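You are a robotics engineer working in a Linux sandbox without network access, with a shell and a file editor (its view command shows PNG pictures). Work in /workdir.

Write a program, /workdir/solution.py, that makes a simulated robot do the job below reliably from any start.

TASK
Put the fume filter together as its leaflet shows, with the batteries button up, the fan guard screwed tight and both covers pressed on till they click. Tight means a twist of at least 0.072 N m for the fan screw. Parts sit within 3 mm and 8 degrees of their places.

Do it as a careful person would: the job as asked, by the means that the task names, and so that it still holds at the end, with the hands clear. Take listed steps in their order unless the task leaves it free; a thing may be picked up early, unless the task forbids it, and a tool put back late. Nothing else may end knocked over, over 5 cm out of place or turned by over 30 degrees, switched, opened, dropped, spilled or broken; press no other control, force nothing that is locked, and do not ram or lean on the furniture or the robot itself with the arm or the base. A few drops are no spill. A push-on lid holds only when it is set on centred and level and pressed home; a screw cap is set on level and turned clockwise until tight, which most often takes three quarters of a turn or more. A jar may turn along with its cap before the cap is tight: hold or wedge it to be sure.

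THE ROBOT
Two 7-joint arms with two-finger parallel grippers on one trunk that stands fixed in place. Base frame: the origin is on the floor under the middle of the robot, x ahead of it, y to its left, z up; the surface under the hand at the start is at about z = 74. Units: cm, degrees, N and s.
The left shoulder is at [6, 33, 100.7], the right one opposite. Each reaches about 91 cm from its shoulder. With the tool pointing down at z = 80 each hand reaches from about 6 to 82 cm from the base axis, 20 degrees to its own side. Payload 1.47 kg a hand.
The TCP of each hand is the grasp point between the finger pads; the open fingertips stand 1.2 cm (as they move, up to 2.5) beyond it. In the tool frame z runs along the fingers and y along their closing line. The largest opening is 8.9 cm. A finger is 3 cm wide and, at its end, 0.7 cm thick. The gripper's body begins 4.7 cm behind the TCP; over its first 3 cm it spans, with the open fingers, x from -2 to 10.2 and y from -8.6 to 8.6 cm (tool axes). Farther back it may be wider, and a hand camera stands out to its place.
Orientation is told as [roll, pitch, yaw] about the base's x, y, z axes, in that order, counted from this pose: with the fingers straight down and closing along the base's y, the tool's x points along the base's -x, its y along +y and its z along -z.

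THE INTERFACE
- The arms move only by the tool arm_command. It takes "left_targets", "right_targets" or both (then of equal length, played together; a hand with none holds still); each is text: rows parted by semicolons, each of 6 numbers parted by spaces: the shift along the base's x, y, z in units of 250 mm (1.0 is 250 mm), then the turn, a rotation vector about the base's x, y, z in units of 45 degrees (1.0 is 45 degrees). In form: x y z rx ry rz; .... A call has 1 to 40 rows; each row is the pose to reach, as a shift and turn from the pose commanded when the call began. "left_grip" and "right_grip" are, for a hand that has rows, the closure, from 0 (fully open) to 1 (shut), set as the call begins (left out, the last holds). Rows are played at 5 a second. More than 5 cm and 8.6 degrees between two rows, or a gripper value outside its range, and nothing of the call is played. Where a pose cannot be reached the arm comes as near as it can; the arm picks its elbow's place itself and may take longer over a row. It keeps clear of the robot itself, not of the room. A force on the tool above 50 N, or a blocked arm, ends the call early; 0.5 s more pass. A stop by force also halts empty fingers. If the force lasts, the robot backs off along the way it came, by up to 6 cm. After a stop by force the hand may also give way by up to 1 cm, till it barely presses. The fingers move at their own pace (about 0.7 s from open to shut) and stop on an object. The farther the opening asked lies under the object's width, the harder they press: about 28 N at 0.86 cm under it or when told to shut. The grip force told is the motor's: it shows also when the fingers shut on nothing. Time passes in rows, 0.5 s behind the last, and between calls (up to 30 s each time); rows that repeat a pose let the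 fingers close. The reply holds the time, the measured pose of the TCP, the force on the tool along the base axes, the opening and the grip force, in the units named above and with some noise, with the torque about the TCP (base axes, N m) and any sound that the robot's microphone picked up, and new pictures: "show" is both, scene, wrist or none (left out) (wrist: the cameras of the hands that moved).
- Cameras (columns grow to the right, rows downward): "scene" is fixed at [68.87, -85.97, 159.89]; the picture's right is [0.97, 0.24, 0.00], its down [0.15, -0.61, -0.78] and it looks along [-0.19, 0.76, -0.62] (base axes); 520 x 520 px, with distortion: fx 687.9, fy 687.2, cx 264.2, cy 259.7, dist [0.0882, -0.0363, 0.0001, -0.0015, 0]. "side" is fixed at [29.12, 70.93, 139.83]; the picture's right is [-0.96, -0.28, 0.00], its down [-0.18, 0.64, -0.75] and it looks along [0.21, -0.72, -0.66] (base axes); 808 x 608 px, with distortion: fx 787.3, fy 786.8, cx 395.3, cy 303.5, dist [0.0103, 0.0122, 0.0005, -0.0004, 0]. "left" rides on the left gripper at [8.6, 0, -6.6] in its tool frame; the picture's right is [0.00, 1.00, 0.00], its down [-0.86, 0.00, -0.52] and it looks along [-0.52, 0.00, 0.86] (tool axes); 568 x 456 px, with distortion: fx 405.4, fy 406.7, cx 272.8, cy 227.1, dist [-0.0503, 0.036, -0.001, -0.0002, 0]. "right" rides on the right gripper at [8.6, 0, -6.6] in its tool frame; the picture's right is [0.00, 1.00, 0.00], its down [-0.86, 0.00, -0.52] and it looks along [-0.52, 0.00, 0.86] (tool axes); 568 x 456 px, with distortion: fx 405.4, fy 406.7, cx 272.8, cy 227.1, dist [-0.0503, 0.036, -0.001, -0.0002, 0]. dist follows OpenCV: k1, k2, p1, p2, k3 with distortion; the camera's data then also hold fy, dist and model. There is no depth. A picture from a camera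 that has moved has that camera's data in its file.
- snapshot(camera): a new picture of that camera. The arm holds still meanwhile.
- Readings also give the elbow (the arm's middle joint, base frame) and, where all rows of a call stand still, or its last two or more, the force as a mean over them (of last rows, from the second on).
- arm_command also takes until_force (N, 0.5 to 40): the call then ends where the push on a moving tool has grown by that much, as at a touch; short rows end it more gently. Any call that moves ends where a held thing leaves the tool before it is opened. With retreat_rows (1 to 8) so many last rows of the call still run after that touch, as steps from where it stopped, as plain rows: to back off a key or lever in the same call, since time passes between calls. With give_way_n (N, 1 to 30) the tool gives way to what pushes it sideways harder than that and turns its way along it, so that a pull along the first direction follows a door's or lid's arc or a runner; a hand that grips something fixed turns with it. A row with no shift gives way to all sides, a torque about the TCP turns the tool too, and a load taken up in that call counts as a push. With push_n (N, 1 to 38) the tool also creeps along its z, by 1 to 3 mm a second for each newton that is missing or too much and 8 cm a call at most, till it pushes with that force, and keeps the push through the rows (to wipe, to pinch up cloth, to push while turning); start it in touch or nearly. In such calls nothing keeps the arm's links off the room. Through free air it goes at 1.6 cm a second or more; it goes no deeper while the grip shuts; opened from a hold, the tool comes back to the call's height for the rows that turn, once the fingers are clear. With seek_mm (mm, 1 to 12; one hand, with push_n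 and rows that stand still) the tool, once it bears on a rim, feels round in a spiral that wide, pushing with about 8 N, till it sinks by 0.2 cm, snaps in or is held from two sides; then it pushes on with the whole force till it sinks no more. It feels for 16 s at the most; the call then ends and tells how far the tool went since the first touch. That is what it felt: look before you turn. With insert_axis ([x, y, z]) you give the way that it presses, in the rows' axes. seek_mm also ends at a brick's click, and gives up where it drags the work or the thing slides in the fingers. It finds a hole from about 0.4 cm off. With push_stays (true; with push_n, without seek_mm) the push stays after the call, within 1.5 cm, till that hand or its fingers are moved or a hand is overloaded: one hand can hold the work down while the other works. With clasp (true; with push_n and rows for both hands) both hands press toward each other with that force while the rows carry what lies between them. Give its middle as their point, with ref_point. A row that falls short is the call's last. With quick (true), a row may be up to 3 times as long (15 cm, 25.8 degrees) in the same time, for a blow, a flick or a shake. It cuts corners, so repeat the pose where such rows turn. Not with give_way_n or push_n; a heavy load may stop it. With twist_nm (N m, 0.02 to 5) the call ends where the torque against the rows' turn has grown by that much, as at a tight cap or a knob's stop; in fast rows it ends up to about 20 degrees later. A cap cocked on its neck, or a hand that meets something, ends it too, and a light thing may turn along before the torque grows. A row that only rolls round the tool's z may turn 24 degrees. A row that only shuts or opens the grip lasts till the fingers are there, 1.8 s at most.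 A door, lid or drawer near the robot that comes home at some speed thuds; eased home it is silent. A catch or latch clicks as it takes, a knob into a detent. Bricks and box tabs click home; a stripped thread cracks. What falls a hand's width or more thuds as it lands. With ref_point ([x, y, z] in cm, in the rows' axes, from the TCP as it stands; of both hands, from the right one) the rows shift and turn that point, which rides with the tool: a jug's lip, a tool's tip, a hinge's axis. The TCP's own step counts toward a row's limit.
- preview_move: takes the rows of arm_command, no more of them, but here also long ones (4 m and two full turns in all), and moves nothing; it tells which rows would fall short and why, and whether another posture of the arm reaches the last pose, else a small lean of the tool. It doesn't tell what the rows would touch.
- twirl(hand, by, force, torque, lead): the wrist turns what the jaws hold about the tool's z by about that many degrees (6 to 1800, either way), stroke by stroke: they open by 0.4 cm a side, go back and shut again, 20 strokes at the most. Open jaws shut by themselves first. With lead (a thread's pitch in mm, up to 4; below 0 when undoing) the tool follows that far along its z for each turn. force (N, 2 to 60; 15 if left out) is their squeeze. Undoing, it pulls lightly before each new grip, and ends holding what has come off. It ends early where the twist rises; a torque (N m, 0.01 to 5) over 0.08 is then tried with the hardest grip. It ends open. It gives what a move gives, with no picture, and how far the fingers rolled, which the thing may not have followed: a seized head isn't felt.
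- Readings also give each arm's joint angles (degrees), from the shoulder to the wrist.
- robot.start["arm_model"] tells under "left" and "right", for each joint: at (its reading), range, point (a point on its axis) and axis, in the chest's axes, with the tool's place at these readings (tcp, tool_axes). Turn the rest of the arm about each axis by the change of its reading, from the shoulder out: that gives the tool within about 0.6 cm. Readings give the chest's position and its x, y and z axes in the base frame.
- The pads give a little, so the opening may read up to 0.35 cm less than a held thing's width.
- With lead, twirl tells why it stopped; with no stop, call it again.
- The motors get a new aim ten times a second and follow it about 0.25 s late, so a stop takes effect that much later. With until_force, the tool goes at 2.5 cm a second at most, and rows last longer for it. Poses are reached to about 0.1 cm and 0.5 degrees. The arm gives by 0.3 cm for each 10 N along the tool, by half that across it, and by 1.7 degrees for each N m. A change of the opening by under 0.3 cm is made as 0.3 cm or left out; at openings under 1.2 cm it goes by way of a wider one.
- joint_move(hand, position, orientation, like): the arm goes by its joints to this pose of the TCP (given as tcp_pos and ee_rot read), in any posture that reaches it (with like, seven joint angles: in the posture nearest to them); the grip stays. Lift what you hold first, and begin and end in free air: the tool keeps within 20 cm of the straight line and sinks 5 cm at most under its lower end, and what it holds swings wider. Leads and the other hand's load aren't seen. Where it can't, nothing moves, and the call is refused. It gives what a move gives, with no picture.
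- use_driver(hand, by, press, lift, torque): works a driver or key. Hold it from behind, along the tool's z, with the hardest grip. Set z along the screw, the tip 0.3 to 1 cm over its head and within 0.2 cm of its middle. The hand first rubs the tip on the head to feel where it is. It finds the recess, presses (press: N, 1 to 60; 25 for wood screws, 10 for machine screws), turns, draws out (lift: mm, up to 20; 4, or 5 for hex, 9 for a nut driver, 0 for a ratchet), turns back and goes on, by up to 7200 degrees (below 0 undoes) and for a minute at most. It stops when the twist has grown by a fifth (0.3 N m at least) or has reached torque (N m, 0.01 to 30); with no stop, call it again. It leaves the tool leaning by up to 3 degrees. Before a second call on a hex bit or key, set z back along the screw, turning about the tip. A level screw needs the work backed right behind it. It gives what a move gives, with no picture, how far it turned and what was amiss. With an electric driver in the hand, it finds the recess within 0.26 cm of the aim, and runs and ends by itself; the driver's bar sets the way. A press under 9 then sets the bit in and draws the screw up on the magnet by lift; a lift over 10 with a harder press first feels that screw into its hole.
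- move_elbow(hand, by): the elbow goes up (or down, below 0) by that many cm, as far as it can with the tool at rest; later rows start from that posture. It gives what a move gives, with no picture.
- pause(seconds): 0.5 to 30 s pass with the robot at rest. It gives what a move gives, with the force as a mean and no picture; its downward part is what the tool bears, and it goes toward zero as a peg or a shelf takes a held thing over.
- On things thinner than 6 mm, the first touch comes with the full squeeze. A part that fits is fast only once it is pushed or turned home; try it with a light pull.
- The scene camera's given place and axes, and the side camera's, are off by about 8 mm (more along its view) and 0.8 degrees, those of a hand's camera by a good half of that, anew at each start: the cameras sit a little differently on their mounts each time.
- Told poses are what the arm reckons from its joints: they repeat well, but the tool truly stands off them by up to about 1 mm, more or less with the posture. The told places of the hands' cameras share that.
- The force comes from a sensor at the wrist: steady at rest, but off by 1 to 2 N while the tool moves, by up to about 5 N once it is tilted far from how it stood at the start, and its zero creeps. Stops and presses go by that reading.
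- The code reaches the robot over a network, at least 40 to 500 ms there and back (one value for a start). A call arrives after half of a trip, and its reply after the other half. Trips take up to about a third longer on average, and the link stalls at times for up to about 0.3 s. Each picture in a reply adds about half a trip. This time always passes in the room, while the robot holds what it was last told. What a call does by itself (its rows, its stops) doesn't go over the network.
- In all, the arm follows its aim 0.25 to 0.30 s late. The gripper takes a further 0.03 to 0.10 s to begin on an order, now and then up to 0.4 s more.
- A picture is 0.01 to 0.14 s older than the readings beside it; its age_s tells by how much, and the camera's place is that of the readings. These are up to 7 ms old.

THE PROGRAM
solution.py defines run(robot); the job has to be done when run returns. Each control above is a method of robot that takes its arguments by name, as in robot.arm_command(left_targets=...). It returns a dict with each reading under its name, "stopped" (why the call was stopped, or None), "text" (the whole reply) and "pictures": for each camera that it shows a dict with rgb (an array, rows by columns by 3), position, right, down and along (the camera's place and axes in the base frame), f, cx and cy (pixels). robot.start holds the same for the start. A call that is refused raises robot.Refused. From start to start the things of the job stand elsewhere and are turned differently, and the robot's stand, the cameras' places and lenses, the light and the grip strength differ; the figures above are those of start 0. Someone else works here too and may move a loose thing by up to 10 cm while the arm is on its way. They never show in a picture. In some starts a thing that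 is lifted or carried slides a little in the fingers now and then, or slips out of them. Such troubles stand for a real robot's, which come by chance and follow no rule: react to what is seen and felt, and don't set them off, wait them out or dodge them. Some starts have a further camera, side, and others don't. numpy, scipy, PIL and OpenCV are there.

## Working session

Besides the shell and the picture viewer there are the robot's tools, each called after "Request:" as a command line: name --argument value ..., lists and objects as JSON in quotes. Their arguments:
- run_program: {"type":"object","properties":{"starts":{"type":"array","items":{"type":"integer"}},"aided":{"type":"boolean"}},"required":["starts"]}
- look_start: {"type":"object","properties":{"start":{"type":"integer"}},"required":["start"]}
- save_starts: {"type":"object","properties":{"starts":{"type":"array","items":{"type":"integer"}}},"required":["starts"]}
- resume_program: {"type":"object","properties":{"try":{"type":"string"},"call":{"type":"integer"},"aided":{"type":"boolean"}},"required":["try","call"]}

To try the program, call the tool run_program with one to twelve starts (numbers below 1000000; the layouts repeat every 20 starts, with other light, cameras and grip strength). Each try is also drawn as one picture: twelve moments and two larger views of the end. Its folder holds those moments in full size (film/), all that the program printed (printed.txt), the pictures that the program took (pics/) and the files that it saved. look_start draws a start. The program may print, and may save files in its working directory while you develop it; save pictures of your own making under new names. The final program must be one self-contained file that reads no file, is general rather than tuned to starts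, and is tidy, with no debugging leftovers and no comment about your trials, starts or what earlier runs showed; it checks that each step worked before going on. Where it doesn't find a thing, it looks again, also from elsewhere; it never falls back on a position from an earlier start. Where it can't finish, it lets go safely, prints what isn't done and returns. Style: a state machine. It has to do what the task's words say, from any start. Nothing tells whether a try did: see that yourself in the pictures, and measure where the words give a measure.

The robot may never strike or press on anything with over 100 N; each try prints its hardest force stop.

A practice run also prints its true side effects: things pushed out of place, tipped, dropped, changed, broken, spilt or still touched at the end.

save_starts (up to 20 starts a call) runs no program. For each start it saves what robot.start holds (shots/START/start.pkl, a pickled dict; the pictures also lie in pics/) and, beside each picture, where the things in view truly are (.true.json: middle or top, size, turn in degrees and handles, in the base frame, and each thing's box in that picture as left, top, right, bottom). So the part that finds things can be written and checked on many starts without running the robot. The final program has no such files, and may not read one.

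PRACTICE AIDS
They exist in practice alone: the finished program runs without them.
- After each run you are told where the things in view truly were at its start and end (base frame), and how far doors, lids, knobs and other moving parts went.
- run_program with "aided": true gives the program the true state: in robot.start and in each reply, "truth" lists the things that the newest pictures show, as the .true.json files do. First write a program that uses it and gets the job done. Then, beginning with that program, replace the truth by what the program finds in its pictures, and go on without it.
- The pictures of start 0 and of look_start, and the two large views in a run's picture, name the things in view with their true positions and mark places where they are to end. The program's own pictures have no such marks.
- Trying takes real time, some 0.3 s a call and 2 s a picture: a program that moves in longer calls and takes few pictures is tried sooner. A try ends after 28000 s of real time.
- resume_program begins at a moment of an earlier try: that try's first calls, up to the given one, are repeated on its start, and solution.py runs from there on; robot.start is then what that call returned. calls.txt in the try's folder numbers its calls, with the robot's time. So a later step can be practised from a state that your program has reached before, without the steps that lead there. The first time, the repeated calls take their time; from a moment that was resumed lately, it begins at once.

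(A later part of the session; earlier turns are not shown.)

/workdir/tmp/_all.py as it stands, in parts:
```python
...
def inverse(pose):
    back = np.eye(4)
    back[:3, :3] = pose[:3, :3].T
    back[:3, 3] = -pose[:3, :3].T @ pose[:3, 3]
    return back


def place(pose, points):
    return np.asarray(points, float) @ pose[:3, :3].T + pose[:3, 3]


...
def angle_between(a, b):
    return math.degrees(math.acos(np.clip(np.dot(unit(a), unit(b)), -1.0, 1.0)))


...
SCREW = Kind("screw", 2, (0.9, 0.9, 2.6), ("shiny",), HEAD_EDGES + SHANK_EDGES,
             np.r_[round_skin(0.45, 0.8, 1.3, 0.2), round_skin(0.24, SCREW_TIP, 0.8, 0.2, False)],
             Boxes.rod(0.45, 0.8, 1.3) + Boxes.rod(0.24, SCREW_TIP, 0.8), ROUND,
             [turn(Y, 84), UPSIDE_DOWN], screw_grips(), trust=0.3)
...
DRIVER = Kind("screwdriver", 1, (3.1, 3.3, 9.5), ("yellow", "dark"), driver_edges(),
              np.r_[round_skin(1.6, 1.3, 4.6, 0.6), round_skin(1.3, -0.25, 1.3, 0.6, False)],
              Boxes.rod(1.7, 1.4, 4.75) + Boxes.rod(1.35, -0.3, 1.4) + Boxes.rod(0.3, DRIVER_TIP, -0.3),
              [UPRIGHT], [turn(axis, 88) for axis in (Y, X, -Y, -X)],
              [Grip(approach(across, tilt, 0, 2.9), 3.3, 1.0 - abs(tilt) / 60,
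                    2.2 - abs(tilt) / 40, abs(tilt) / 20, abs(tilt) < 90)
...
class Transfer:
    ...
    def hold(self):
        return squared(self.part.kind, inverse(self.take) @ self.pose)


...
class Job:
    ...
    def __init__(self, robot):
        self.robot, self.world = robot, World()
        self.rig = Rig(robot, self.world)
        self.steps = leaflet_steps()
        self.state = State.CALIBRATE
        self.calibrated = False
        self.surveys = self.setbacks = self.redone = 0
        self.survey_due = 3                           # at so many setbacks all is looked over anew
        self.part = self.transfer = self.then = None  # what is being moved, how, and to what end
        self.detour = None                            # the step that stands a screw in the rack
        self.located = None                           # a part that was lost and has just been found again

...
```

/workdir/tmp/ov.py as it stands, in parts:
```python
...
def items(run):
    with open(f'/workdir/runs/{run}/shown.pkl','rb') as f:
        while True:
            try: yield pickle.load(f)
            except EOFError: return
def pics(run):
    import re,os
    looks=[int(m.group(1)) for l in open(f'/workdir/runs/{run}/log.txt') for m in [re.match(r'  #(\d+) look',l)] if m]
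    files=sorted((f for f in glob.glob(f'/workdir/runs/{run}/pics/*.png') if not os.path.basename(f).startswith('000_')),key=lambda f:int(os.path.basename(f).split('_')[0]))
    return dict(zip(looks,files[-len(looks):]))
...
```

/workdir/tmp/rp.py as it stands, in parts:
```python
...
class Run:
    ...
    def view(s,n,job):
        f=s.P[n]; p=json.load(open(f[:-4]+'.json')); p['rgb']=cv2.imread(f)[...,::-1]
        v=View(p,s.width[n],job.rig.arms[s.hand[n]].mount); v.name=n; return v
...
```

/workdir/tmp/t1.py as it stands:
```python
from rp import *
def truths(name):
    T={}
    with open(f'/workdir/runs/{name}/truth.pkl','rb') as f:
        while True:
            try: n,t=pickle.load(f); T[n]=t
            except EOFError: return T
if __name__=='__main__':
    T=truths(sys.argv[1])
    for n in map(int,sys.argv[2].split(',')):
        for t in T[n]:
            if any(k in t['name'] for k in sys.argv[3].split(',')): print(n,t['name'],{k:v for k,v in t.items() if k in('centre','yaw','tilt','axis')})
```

```bash
cd /workdir/tmp; ./lg 044_start32 275 700 n | grep -v -E "^(guard|housing|hole |at take|slid)" | sed 's/ cpu=[0-9]*//; s/setbacks/sb/' | cut -c1-175; grep -A1 twirl ../runs/044_start32/log.txt | cut -c1-420
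```

```text
holder [ 0.02 -0.09 -0. -0. 0. -0.27] 0.99 94
sight [-0.06 -0.12 0. -0. -0. 2. ] 1.15
sight [-0.02 0.04 -0. -0. 0. 3. ] 1.13
== FIT @290 screw sb=0 wall=28
TROUBLE the part has left the fingers
== RECOVER @291 screw sb=1 wall=36
== LOCATE @292 screw sb=1 wall=37
holder [ 0.06 -0.06 -0. 0. 0. 0.08] 0.87 356
holder [ 0.06 -0.05 -0. 0. 0. 0.08] 0.87 356
in rack? [(([14.86 -8.56 -2.3 ]) (0.17)) (([18.26 -8.55 -2.3 ]) (0.2))]
holder [ 0.05 -0.06 -0. -0. 0. 0.02] 0.92 356
holder [ 0.05 -0.06 -0. -0. 0. 0.02] 0.92 356
in rack? [(([14.85 -8.56 -2.3 ]) (0.17)) (([18.25 -8.56 -2.3 ]) (0.17))]
inspect screw (([ 16.48 -20.18 -3.24 60.93 67.22 -67.73]) (0.68))
inspect screw (([ 16.49 -20.24 -3.24 63.02 65.97 -70.05]) (0.71))
== PLAN @324 screw sb=1 wall=100
plan screw left SET_DOWN tilt 84 w 0.9 3.7 cost 3.39 [ 5.91 -20.05 -3.24 -109.05 20.45 121.18] [ 3. -12. -3.24 -120.44 0. 133.77]
== TAKE @324 screw sb=1 wall=103
sight [-0. 0.1 0. 0. 0. 0. ] 0.83
sight [ -0.22 0.08 0. -0. 0. -10.75] -0.18
TROUBLE the fingers missed the part
== RECOVER @337 screw sb=2 wall=136
== LOCATE @339 screw sb=2 wall=139
holder [ 0.04 -0.15 -0. -0. 0. -0.12] 0.97 122
holder [ 0.02 -0.15 -0. -0. 0. -0.07] 0.99 94
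in rack? [(([14.84 -8.65 -2.3 ]) (0.09)) (([18.22 -8.65 -2.3 ]) (0.06))]
inspect screw (([ 10.03 -14.62 -3.24 -36.71 78.17 40.77]) (0.73))
inspect screw (([ 10.04 -14.59 -3.24 -36.35 78.28 40.37]) (0.77))
== PLAN @357 screw sb=2 wall=173
plan screw right FIT rack tilt 33 w 0.9 2.7 cost 1.4 [ 10.04 -14.59 -3.24 -36.35 78.28 40.37] [14.8 -8.5 -1.75 0. 0. 0. ]
== TAKE @357 screw sb=2 wall=174
holder [ 0.05 -0.04 -0. -0. 0. -0.18] 0.94 94
sight [-0.02 0.06 0. -0. -0. 4. ] 0.77
sight [ 0.08 -0.1 -0. 0. -0. -5. ] 0.89
== FIT @372 screw sb=2 wall=202
hold screw [-0.64 -0.02 3.06] [ 0.3 0.01 -0.19] [-0.01 -0.02 -0.02] 0.8 106
aimed [-0.06 0.01 0.96 0.34 0.11 -0.21]
lowered [-0.03 0.02 0.14 0.34 0.03 -0.16]
lowered [-0.06 -0.01 -0.35 0.34 0.11 -0.21]
== CHECK @384 screw sb=2 wall=232
holder [ 0.04 -0.05 -0. -0. 0. 0.13] 0.9 92
holder [ 0.04 -0.04 -0. -0. -0. 0.13] 0.9 92
in rack? [(([14.84 -8.55 -2.3 ]) (0.48)) (([18.24 -8.54 -2.3 ]) (0.01))]
== PLAN @385 screw sb=2.5 wall=233
plan screw left FIT tilt 0 w 0.9 2.7 cost 1.24 [ 14.84 -8.55 -2.3 0. 0. 150. ] [ 5.5 2.7 1.2 0. 0. 150. ]
== TAKE @385 screw sb=2.5 wall=234
holder [ 0.05 -0.07 -0. -0. -0. -0.04] 0.88 90
sight [-0.02 -0. -0. 0. 0. 0. ] 0.76
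holder [ 0.07 -0.08 -0. -0. -0. 0.11] 0.9 79
sight [-0.01 -0.02 -0. 0. 0. 0. ] 0.66
== FIT @396 screw sb=2.5 wall=254
hold screw [0. 0.03 3.22] [-1.4 -2.13 0.01] [-0.15 0.03 -0. ] 0.67 92
aimed [ 0.04 0.03 2.01 -0.19 0. 0.12]
lowered [-0.05 -0.03 0.02 -0.15 0.09 0.02]
lowered [-0.05 -0.03 0.02 -0.15 0.09 0.02]
before '' | screw [31.3 -19.0 75.2] y116 t83; screw [54.2 -8.0 79.7] y-77 t0; using [51.6 -2.5 76.9] y-90 t0
twirl 's rolled: 1170.0\nstrokes: 8' | screw [31.3 -19.0 75.2] y116 t83; screw [54.2 -8.0 79.4] y-169 t0; using [51.5 -2.5 76.9] y-90 t0
== CHECK @415 screw sb=2.5 wall=445
== PLAN @416 screw sb=0 wall=446
plan screw left SET_DOWN tilt 84 w 0.9 2.7 cost 1.65 [ 16.49 -20.24 -3.24 63.02 65.97 -70.05] [ 3. -12. -3.24 0. 84. -0. ]
== TAKE @416 screw sb=0 wall=450
sight [ 0.05 0.08 0. -0. 0. 2.75] 0.75
sight [ 0.02 -0.02 0. 0. 0. -2. ] 0.8
== SET_DOWN @430 screw sb=0 wall=478
TROUBLE the part has left the fingers
== RECOVER @431 screw sb=1 wall=482
== LOCATE @432 screw sb=1 wall=484
holder [ 0.01 -0.03 -0.01 0. 0. -0.13] 0.91 287
holder [ 0.01 -0.04 -0.01 0. 0. 0.02] 0.88 188
in rack? [(([14.81 -8.53 -2.31]) (0.14)) (([18.21 -8.54 -2.31]) (-0.02))]
inspect screw (([ 10.85 -17.62 -3.24 60.47 67.48 -67.22]) (0.85))
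inspect screw (([ 10.82 -17.61 -3.24 60.82 67.28 -67.61]) (0.84))
== PLAN @449 screw sb=1 wall=516
plan screw left SET_DOWN tilt 84 w 0.9 2.7 cost 1.4 [ 10.82 -17.61 -3.24 60.82 67.28 -67.61] [ 3. -12. -3.24 0. 84. -0. ]
== TAKE @449 screw sb=1 wall=519
sight [ 0.03 0. 0. -0. 0. 1.75] 0.82
sight [-0.01 -0.04 0. 0. -0. -1.25] 0.9
== SET_DOWN @460 screw sb=1 wall=540
hold screw [ 1.16 -0.04 2.15] [ 0.21 -0.01 -1.9 ] [ 0.03 -0.04 0. ] 0.71 118
lowered [ 0.06 -0.01 0.08 0.11 -0.17 -0.05]
inspect screw (([ 3.15 -11.9 -3.24 -1.47 84.03 1.6 ]) (0.76))
== PLAN @480 screw sb=1.5 wall=583
plan screw right FIT rack tilt 33 w 0.9 2.7 cost 1.3 [ 3.15 -11.9 -3.24 -1.47 84.03 1.6 ] [14.8 -8.5 -1.75 0. 0. 0. ]
== TAKE @480 screw sb=1.5 wall=583
holder [ 0.04 0.03 -0. -0. 0. -0.14] 0.93 91
sight [ 0.14 0. -0. 0. 0. 0. ] 0.66
sight [-0.18 -0.11 -0. 0. -0. -1. ] 0.82
== FIT @495 screw sb=1.5 wall=610
hold screw [-0.54 0.06 3.18] [-2.82 -0.01 1.84] [0.03 0.06 0.05] 0.77 106
aimed [-0.01 0.01 1. 0.07 -0.09 -0.03]
lowered [-0.01 -0.03 0.18 0.07 -0.09 -0.03]
lowered [-0. -0.03 -0.38 0.07 -0.09 -0.03]
== CHECK @507 screw sb=1.5 wall=634
holder [ 0.02 0.01 -0. -0. 0. 0.1 ] 0.88 91
holder [ 0.02 0.01 -0. -0. 0. 0.1 ] 0.88 91
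in rack? [(([14.82 -8.49 -2.3 ]) (0.54)) (([18.22 -8.49 -2.3 ]) (0.08))]
== PLAN @508 screw sb=2.0 wall=635
plan screw left FIT tilt 0 w 0.9 2.7 cost 1.24 [ 14.82 -8.49 -2.3 0. 0. 150. ] [ 5.5 -2.7 1.2 0. 0. 150. ]
== TAKE @508 screw sb=2.0 wall=636
holder [ 0.01 -0.02 -0. -0. -0. -0.09] 0.85 90
sight [-0.02 0.01 0. 0. 0. 0. ] 0.73
holder [ 0.01 -0.03 -0. -0. -0. -0.04] 0.86 79
sight [-0.02 -0. -0. 0. 0. 0. ] 0.65
== FIT @519 screw sb=2.0 wall=652
hold screw [-0.03 0.01 3.15] [-0.33 1.49 -0. ] [-0.01 0.01 -0. ] 0.65 96
aimed [-0.03 -0.03 2.08 -0.16 -0.09 -0.1 ]
lowered [ 0.02 -0.08 0.29 0.14 -0.38 -0. ]
lowered [-0.01 -0.03 0.16 0.14 -0.38 -0. ]
before '' | screw [48.8 -8.0 79.7] y-141 t0; screw [54.2 -8.0 79.4] y-169 t0; using [51.5 -2.5 76.9] y-90 t0
twirl 's rolled: 831.0\nstrokes: 8' | screw [48.8 -8.0 79.5] y110 t0; screw [54.2 -8.0 79.4] y-169 t0; using [51.5 -2.5 76.9] y-90 t0
== CHECK @538 screw sb=2.0 wall=832
== PLAN @539 screwdriver sb=0 wall=833
plan screwdriver right DRIVE tilt 0 w 3.3 5.1 cost 0.23 [26.5 -9.48 1.15 -0.07 0.21 12.43] [26.5 -9.5 1.15 0. 0. 12.43]
== TAKE @539 screwdriver sb=0 wall=833
sight [-0.34 0.18 0.25 -1.49 0.04 -3.16] 0.55
sight [ 0.01 0.03 -0.07 -0.07 -0.14 0.05] 0.46
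== DRIVE @549 screwdriver sb=0 wall=851
hold screwdriver [0.07 0.03 3.11] [-0.56 -0.04 0.04] [-0.03 0.03 0.01] 0.69 274
driver hold [ 0.07 0.03 3.11 -0. -0.87 -179.96]
rned: 197.0
stopped: the twist has grown tip [5.46 2.73 1.8 ]
hold screwdriver [-0.04 0. 2.92] [ 0.36 0.1 -0.1 ] [-0.11 -0.03 -0.19] 0.65 274
driver hold [ -0.04 0. 2.92 0.16 0.32 179.93]
opped: the twist has grown tip [ 5.6 -2.72 1.99]
== FIT @569 screwdriver sb=0 wall=1078
hold screwdriver [-0.1 -0. 2.97] [ 0.13 -0.03 -0.26] [-0.06 -0. 0.05] 0.64 264
holder [-0.06 -0.07 -0. -0. 0. -0.05] 1.0 20
aimed [-0.15 0.07 3.18 -0.35 -0.25 0.14]
lowered [ 0. 0.05 0.08 -0.25 -0.23 0.14]
lowered [-0.08 0.04 0.03 -0.35 -0.25 0.14]
== CHECK @582 screwdriver sb=0 wall=1101
seated? [26.53 -9.58 1.15 -0.61 0.81 9.27] 0.41
== PLAN @583 blue cover sb=0 wall=1102
plan blue cover left FIT tilt 0 w 5.7 7.5 cost 1.06 [ -0.47 -21.41 -2.43 0.04 0.04 146.32] [ -2.1 0. 1.2 -0. 0. 180. ]
== TAKE @583 blue cover sb=0 wall=1103
sight [ 0.04 0.17 -0.01 -0. 0. -0.22] 0.92
sight [ 0.03 0.06 -0.01 -0.01 0. 0.05] 0.78
== FIT @593 blue cover sb=0 wall=1116
hold blue cover [-0.1 0. 1.5] [0.36 0.14 0.07] [-0.16 0. -0.04] 0.91 198 SLID
gauge -0.02 [ 0. 0.01 -0.02 0.17 -0.21 0.02] 0.86
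aimed [-0.07 0.02 2.26 -0.2 -0.14 -0.36]
lowered [ 0.05 -0.03 0.42 -0.2 -0.14 -0.36]
sought [ 0.02 0.24 -0.01 -0.51 -0.04 -0.26] ped in row 1: it sank and bears again or is held from two sides; the commanded pose is now the measured one
== PLAN @612 green cover sb=0 wall=1168
plan green cover left FIT tilt 0 w 5.4 7.2 cost 1.34 [-22.12 4.47 -2.41 0.03 0.04 119.86] [ -7.4 0. 1.2 -0. 0. 180. ]
== TAKE @612 green cover sb=0 wall=1168
sight [ 0.25 -0.03 -0. 0. -0. -0.39] 0.78
sight [ 0.02 0.04 -0.01 0. -0. -0.39] 0.62
== FIT @620 green cover sb=0 wall=1177
hold green cover [-0.31 0. 1.81] [-0.22 -1.27 0.24] [-0.27 0. 0.18] 0.92 140 SLID
gauge 0.23 [-0.26 -0.01 0.24 -0.06 -1.53 0.11] 0.62
TROUBLE the part has slid too far in the fingers
== RECOVER @629 green cover sb=1 wall=1201
== SET_DOWN @630 green cover sb=1 wall=1203
hold green cover [-0.61 -0. 2.03] [ 0.03 -0.06 0.01] [ 0. -0. -0.] 0.45 144
lowered [-0.05 -0.02 -0.36 -0.12 -0.16 -0.17]
inspect green cover (([ 0.63 -15.02 -2.42 -0.06 -0.02 -179.61]) (0.8))
== PLAN @649 green cover sb=1.5 wall=1241
plan green cover right FIT tilt 0 w 5.4 7.2 cost 1.31 [ 0.63 -15.02 -2.42 -0.01 0.04 0.39] [-7.4 0. 1.2 0. 0. 0. ]
== TAKE @649 green cover sb=1.5 wall=1241
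sight [-0. -0.03 -0. 0. 0. 0.08] 0.78
sight [ 0.01 0. -0. 0. 0. -0.02] 0.65
== FIT @659 green cover sb=1.5 wall=1257
hold green cover [-0.07 -0. 1.53] [-0.02 5.38 0. ] [-0.05 -0. -0.03] 0.63 132 SLID
gauge 0.4 [-0.58 0. 0.4 -0.02 0.09 0.02] 0.35
aimed [ 0.01 -0.01 2.09 -0.19 -0.13 0.03]
lowered [ 0.01 -0.01 0.19 -0.09 -0.03 0.02]
== PRESS @678 green cover sb=1.5 wall=1306
== PLAN @686 sb=0 wall=1328
== FINISH @686 sb=0 wall=1328
END
  #413 t=737.8 l twirl n=1 {'by': 1800, 'lead': 0.8, 'torque': 0.04} p=[54.13, -7.95, 82.91] r=[0.2, -0.4, -30.9] f=[0.4, 0.6, 0.0] w=1.44 j=[14, 46, 38, 83, -30, 61, -154]  {'fingers rolled': 1170.0, 'strokes': 8}
  #414 look left
twirl 's rolled: 1170.0\nstrokes: 8' | screw [31.3, -19.0, 75.2] y116 t83; screw [54.2, -8.0, 79.4] y-169 t0; using [51.5, -2.5, 76.9] y-90 t0
  #415 t=739.1 l arm_comma n=3 {} p=[54.1, -7.91, 87.82] r=[0.2, -0.4, -30.9] f=[0.4, 0.6, 0.1] w=1.44 j=[13, 42, 39, 80, -28, 67, -155]  
--
  #536 t=989.9 l twirl n=1 {'by': 1800, 'lead': 0.8, 'torque': 0.04} p=[48.69, -8.07, 82.98] r=[0.2, 0.3, -60.2] f=[1.0, 0.4, 0.2] w=1.49 j=[8, 42, 46, 94, -34, 59, -175]  {'fingers rolled': 831.0, 'strokes': 8}
  #537 look left
twirl 's rolled: 831.0\nstrokes: 8' | screw [48.8, -8.0, 79.5] y110 t0; screw [54.2, -8.0, 79.4] y-169 t0; using [51.5, -2.5, 76.9] y-90 t0
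  #538 t=991.2 l arm_comma n=3 {} p=[48.76, -8.0, 87.97] r=[0.2, 0.3, -60.2] f=[0.7, 0.6, -0.2] w=1.49 j=[4, 40, 53, 92, -35, 66, -175]  
```

```bash
cd /workdir/tmp; ./lg 044_start32 620 678 | grep -v -E "^(guard|hole |at take|slid)" | grep -v joint_mov | sed -n '1,14p;52,82p' | cut -c1-150; cat > h_e.py <<'E'
from t1 import *
NAME={'battery':'green battery','yellow filter':'yellow dust filter','carbon cartridge':'carbon cartridge','fan':'filter fan','fan guard':'fan guard','blue cover':'blue cartridge cover','green cover':'green battery cover','screw':'fan screw'}
for name in sys.argv[1:]:
    r=Run(name); T=truths(name); last=None
    for n,label,pts,c,width,pose in [x for x in ov.items(name) if x[1]=='hold']:
        job=r.job(n-1)
        if job.rig.part is None or job.rig.part.kind in (SCREW,DRIVER): continue
        v=r.view(n,job); kind=job.rig.part.kind
        tr=[t for t in T[n] if t['name']==NAME[kind.name]]; hs=[t for t in T[n] if 'housing' in t['name']]
        if not tr: continue
        t=min(tr,key=lambda t:np.linalg.norm(np.array(t['centre'])-pose[:3,3]))
        c=place(inverse(v.tool),np.array(t['centre'])+(0,0,job.world.housing[2,3]-78.5)); h=inverse(v.tool)@pose
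        moved=np.abs(c-job.rig.hold[:3,3])[[0,2]].max()>0.2
        if moved or last==n or np.abs(c-h[:3,3])[[0,2]].max()>0.2:
            print(name[4:],n,kind.name[:7],'gauge' if last==n else 'sight','was',job.rig.hold[[0,2],3].round(2),'fit',h[[0,2],3].round(2),'true',c[[0,2]].round(2),'tilt',t.get('tilt'),round(angle_between(pose[:3,2]*np.sign(pose[2,2]),Z)))
        last=n
E
OMP_NUM_THREADS=1 timeout 500 python3 h_e.py 044_start32 035_start32 035_start37 035_start29 035_start38
```

```text
 #620 l n=2 p=[55.95 19.42 80.67] r=[0.2 -0.2 29.5] f=[0.7 0.5 0.1] w=5.45
== FIT @620 green cover setbacks=0 cpu=52 wall=1177
 #621 l n=13 p=[51.4 4.62 86.66] r=[0.1 0.0 90.8] f=[0.8 0.4 0.4] w=5.45
 #622 look left
 #623 l n=3 {uf: 5} p=[51.39 4.67 84.17] r=[0.1 0.0 90.7] f=[0.5 0.4 -0.1] w=5.45
 #624 look left
hold green cover [-0.31 0. 1.81] [-0.22 -1.27 0.24] [-0.27 0. 0.18] 0.92 140 SLID
housing [ 0.14 0.07 -0. -0. -0. -0.33] 0.79 193
 #625 l n=1 {uf: 4} p=[51.76 4.48 84.1] r=[0.1 0.9 90.6] f=[0.8 0.4 0.3] w=5.45
 #626 l n=1 {uf: 4} p=[52.16 4.31 84.15] r=[-0.2 1.4 90.7] f=[0.6 0.4 -0.1] w=5.45
 #627 l n=26 {uf: 2} p=[52.15 4.34 83.56] r=[-0.2 1.3 90.6] f=[1.2 0.0 0.5] w=5.45 row 13: TOUCH
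 #628 l n=16 {uf: 2} p=[52.16 4.34 83.56] r=[-0.2 1.3 90.6] f=[1.2 0.5 0.9] w=5.45 row 3: TOUCH
gauge 0.23 [-0.26 -0.01 0.24 -0.06 -1.53 0.11] 0.62
 #629 l n=2 p=[52.14 4.32 84.48] r=[-0.2 1.3 90.6] f=[0.8 0.7 -0.3] w=5.45
 #663 look right
hold green cover [-0.07 -0. 1.53] [-0.02 5.38 0. ] [-0.05 -0. -0.03] 0.63 132 SLID
housing [ 0.52 -0.03 0. -0. -0. -0.11] 0.7 93
 #664 r n=1 {uf: 4} p=[51.79 4.67 83.95] r=[0.1 -2.8 -90.1] f=[-0.5 -0.6 0.2] w=5.45
 #665 r n=1 {uf: 4} p=[51.99 4.38 83.82] r=[-0.1 -5.3 -89.6] f=[-0.3 -0.4 0.1] w=5.45
 #666 r n=25 {uf: 2} p=[51.98 4.38 83.43] r=[-0.1 -5.3 -89.6] f=[-0.3 -0.2 0.5] w=5.45 row 9: TOUCH
 #667 r n=19 {uf: 2} p=[51.98 4.38 83.43] r=[-0.1 -5.3 -89.6] f=[-0.2 -0.4 0.7] w=5.45 row 4: TOUCH
gauge 0.4 [-0.58 0. 0.4 -0.02 0.09 0.02] 0.35
 #668 r n=2 p=[52.03 4.41 84.28] r=[-0.1 -5.3 -89.6] f=[-0.3 -0.7 -0.2] w=5.45
 #669 r n=1 {uf: 4} p=[51.74 4.62 84.0] r=[-0.1 -5.3 -90.1] f=[-0.5 -0.6 -0.1] w=5.45
 #670 r n=1 {uf: 4} p=[51.69 4.85 83.92] r=[-0.1 -5.3 -89.6] f=[-0.4 -0.5 0.0] w=5.45
 #671 r n=1 {uf: 4} p=[51.42 5.04 83.61] r=[0.1 -5.6 -89.9] f=[-0.6 -0.5 -0.2] w=5.45
aimed [ 0.01 -0.01 2.09 -0.19 -0.13 0.03]
 #672 r n=9 {uf: 3} p=[51.37 5.03 83.06] r=[0.0 -5.5 -89.9] f=[-0.5 -0.6 0.0] w=5.45
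 #673 r n=7 {uf: 3} p=[51.43 5.05 81.71] r=[0.0 -5.5 -89.9] f=[-0.6 -0.5 0.6] w=5.45 row 7: TOUCH
 #674 r n=2 {uf: 3} p=[51.43 5.04 81.71] r=[0.0 -5.5 -89.9] f=[-0.5 -0.7 0.7] w=5.45 row 2: TOUCH
lowered [ 0.01 -0.01 0.19 -0.09 -0.03 0.02]
 #675 r n=8 {'push_n': 12} p=[51.47 5.05 81.69] r=[0.0 -5.1 -89.8] f=[-4.6 -3.7 12.8] w=5.45
 #676 r n=8 {'push_n': 22} p=[51.48 5.02 81.6] r=[0.0 -4.8 -89.8] f=[-7.7 -7.1 21.7] w=5.45
 #677 r n=1 {'grip': 0.297} p=[51.51 5.07 81.59] r=[0.1 -4.8 -89.7] f=[-0.5 -0.5 0.1] w=6.29
 #678 r n=3 p=[51.38 4.94 85.27] r=[0.0 -5.4 -89.7] f=[-0.5 -0.5 -0.1] w=6.29
== PRESS @678 green cover setbacks=1.5 cpu=59 wall=1306
start32 597 blue co gauge was [0.06 1.54] fit [-0.1   1.48] true [-0.03  1.5 ] tilt 1 1
start32 624 green c sight was [-0.03  1.63] fit [-0.31  1.81] true [-0.08  1.57] tilt 0 1
start32 624 green c gauge was [-0.03  1.63] fit [-0.62  2.04] true [-0.08  1.57] tilt 0 3
start32 634 green c sight was [-0.62  2.04] fit [-0.61  2.03] true [0.01 1.56] tilt 3 0
start32 663 green c gauge was [-0.02  1.56] fit [-0.65  1.93] true [-0.09  1.56] tilt 0 5
start32 240 fan sight was [0.01 2.24] fit [-0.14  2.26] true [-0.21  2.27] tilt 0 0
start37 133 battery sight was [0.02 3.68] fit [-0.25  3.91] true [-0.06  3.63] tilt 1 1
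start37 133 battery gauge was [0.02 3.68] fit [-0.02  3.68] true [-0.06  3.63] tilt 1 0
start37 164 yellow  gauge was [-0.06  3.58] fit [-0.42  3.59] true [-0.24  3.48] tilt 0 1
start37 194 carbon  sight was [0.39 3.63] fit [-0.07  3.67] true [-0.01  3.44] tilt 0 1
start37 194 carbon  gauge was [0.39 3.63] fit [-0.02  3.6 ] true [-0.01  3.44] tilt 0 0
start37 223 carbon  sight was [0.42 3.61] fit [0.32 3.54] true [0.22 3.44] tilt 0 2
start37 223 carbon  gauge was [0.42 3.61] fit [0.27 3.62] true [0.22 3.44] tilt 0 2
start37 309 fan gua gauge was [-0.09  1.95] fit [-0.33  1.92] true [-0.2   1.77] tilt 0 1
start37 717 blue co sight was [0.05 1.57] fit [-0.28  1.7 ] true [-0.18  1.63] tilt 1 2
start37 717 blue co gauge was [0.05 1.57] fit [-0.38  1.8 ] true [-0.18  1.63] tilt 1 1
start29 164 battery sight was [0.03 3.79] fit [-0.51  3.82] true [-0.29  3.69] tilt 1 0
start29 164 battery gauge was [0.03 3.79] fit [-0.47  3.77] true [-0.29  3.69] tilt 1 1
start29 185 battery sight was [0.03 3.79] fit [-0.58  3.67] true [-0.37  3.43] tilt 1 0
start29 185 battery gauge was [0.03 3.79] fit [-0.52  3.6 ] true [-0.37  3.43] tilt 1 0
start29 214 yellow  sight was [-0.05  3.51] fit [-0.21  3.36] true [-0.25  3.37] tilt 0 1
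start29 214 yellow  gauge was [-0.05  3.51] fit [-0.36  3.52] true [-0.25  3.37] tilt 0 0
start29 243 carbon  sight was [0.48 3.54] fit [0.04 3.61] true [0.16 3.48] tilt 0 0
start29 243 carbon  gauge was [0.48 3.54] fit [0.03 3.62] true [0.16 3.48] tilt 0 0
start29 274 carbon  sight was [0.44 3.55] fit [0.32 3.54] true [0.23 3.58] tilt 0 0
start29 298 fan sight was [-0.03  2.19] fit [-0.45  2.12] true [-0.41  2.05] tilt 0 1
start29 298 fan gauge was [-0.03  2.19] fit [-0.51  2.19] true [-0.41  2.05] tilt 0 1
start29 319 fan sight was [-0.03  2.19] fit [-0.49  2.15] true [-0.4   2.04] tilt 2 0
start29 319 fan gauge was [-0.03  2.19] fit [-0.55  2.21] true [-0.4   2.04] tilt 2 0
start29 340 fan sight was [-0.03  2.19] fit [-0.42  2.07] true [-0.36  2.07] tilt 2 1
start29 340 fan gauge was [-0.03  2.19] fit [-0.53  2.18] true [-0.36  2.07] tilt 2 1
start38 581 blue co gauge was [0.03 1.58] fit [-0.12  1.59] true [-0.16  1.58] tilt 0 1
start38 625 green c gauge was [0.31 1.68] fit [0.3  1.61] true [0.18 1.64] tilt 1 0
start38 645 green c gauge was [0.31 1.68] fit [0.35 1.54] true [0.21 1.62] tilt 0 0
```

```bash
cd /workdir/tmp; python3 - <<'E'
import ov,cv2,numpy as np
run='044_start32'; P=ov.pics(run); T=[]
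for n in (624,663):
    im=cv2.imread(P[n])[40:400,90:450]; S=2.2
    a=cv2.resize(im,None,fx=S,fy=S,interpolation=cv2.INTER_CUBIC); a=(255*(a/255.)**.75).astype(np.uint8); seen=set()
    for m,label,pts,*_ in ov.items(run):
        if m==n and label not in seen:
            seen.add(label)
            for q in (pts-(90,40)+.5)*S-.5: cv2.circle(a,tuple((q*16).astype(int)),16,(0,0,255) if label=='hold' else (0,255,255),-1,16,4)
    T.append(a)
cv2.imwrite('m.png',np.hstack(T))
E
```

```text
(no output)
```

View /workdir/tmp/m.png

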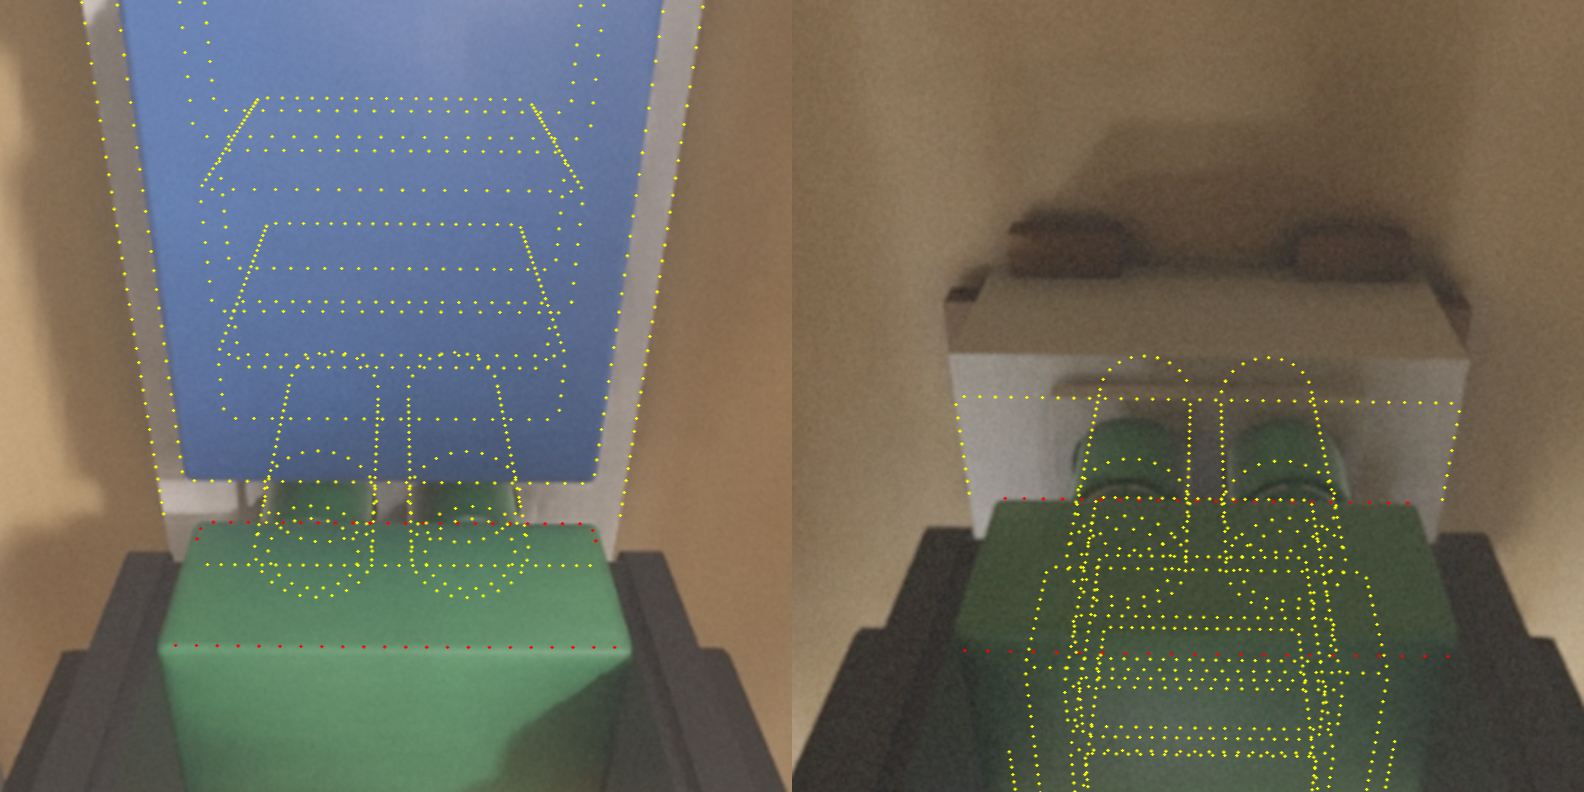

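```bash
cd /workdir; ls; wc -l src/*.py; ls tmp | head -100; ls runs 2>/dev/null | tail -5
```

```text
bak
pics
runs
shots
solution.py
src
start0
tmp
   160 src/a_geometry.py
   103 src/b_robot_model.py
   357 src/c_vision.py
   249 src/d_things.py
   115 src/e_calibration.py
   451 src/f_search.py
   284 src/g_planning.py
   315 src/h_arm.py
    13 src/head.py
   573 src/i_job.py
  2620 total
_all.py
base.py
blk.py
build.py
cal.pkl
cal2.pkl
cal8.pkl
cam.py
collect.py
crop.py
d1.py
d2.py
d3.py
d4.py
dev.py
dls.py
dv.py
dv2.py
e1.py
e2.py
e3.py
e4.py
e5.py
ed.py
ed1.py
ed2.py
exp1.py
fing.py
fit_housing.py
g3.pkl
h1.pkl
h2.pkl
h_a.py
h_b.py
h_c.py
h_d.py
h_e.py
hd.py
insp.py
kin.py
lg
lg.sh
lib.py
m.png
mont.py
o.png
o1.png
o2.png
opt.py
ov.py
pnp.py
rp.py
run1.py
run2.py
run3.py
screws.py
slides.py
sol_a.py
survey_run.py
t1.py
t2.py
t3.py
t_b1.py
t_b2.py
t_blk.py
t_cal.py
t_col.py
t_creep.py
t_d1.py
t_d2.py
t_d3.py
t_f4.py
t_f5.py
t_f6.py
t_fing.py
t_fing2.py
t_fing3.py
t_g.py
t_g1.py
t_g2.py
t_g3.py
t_h1.py
t_h2.py
t_h3.py
t_h4.py
t_hole.py
t_i1.py
t_i2.py
t_i3.py
t_i4.py
t_lay.py
t_m1.py
t_m2.py
t_m3.py
t_m4.py
t_p.py
t_plan.py
t_plan2.py
t_plan3.py
t_post.py
040_start29
041_start29
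042_start32
043_start32
044_start32
```

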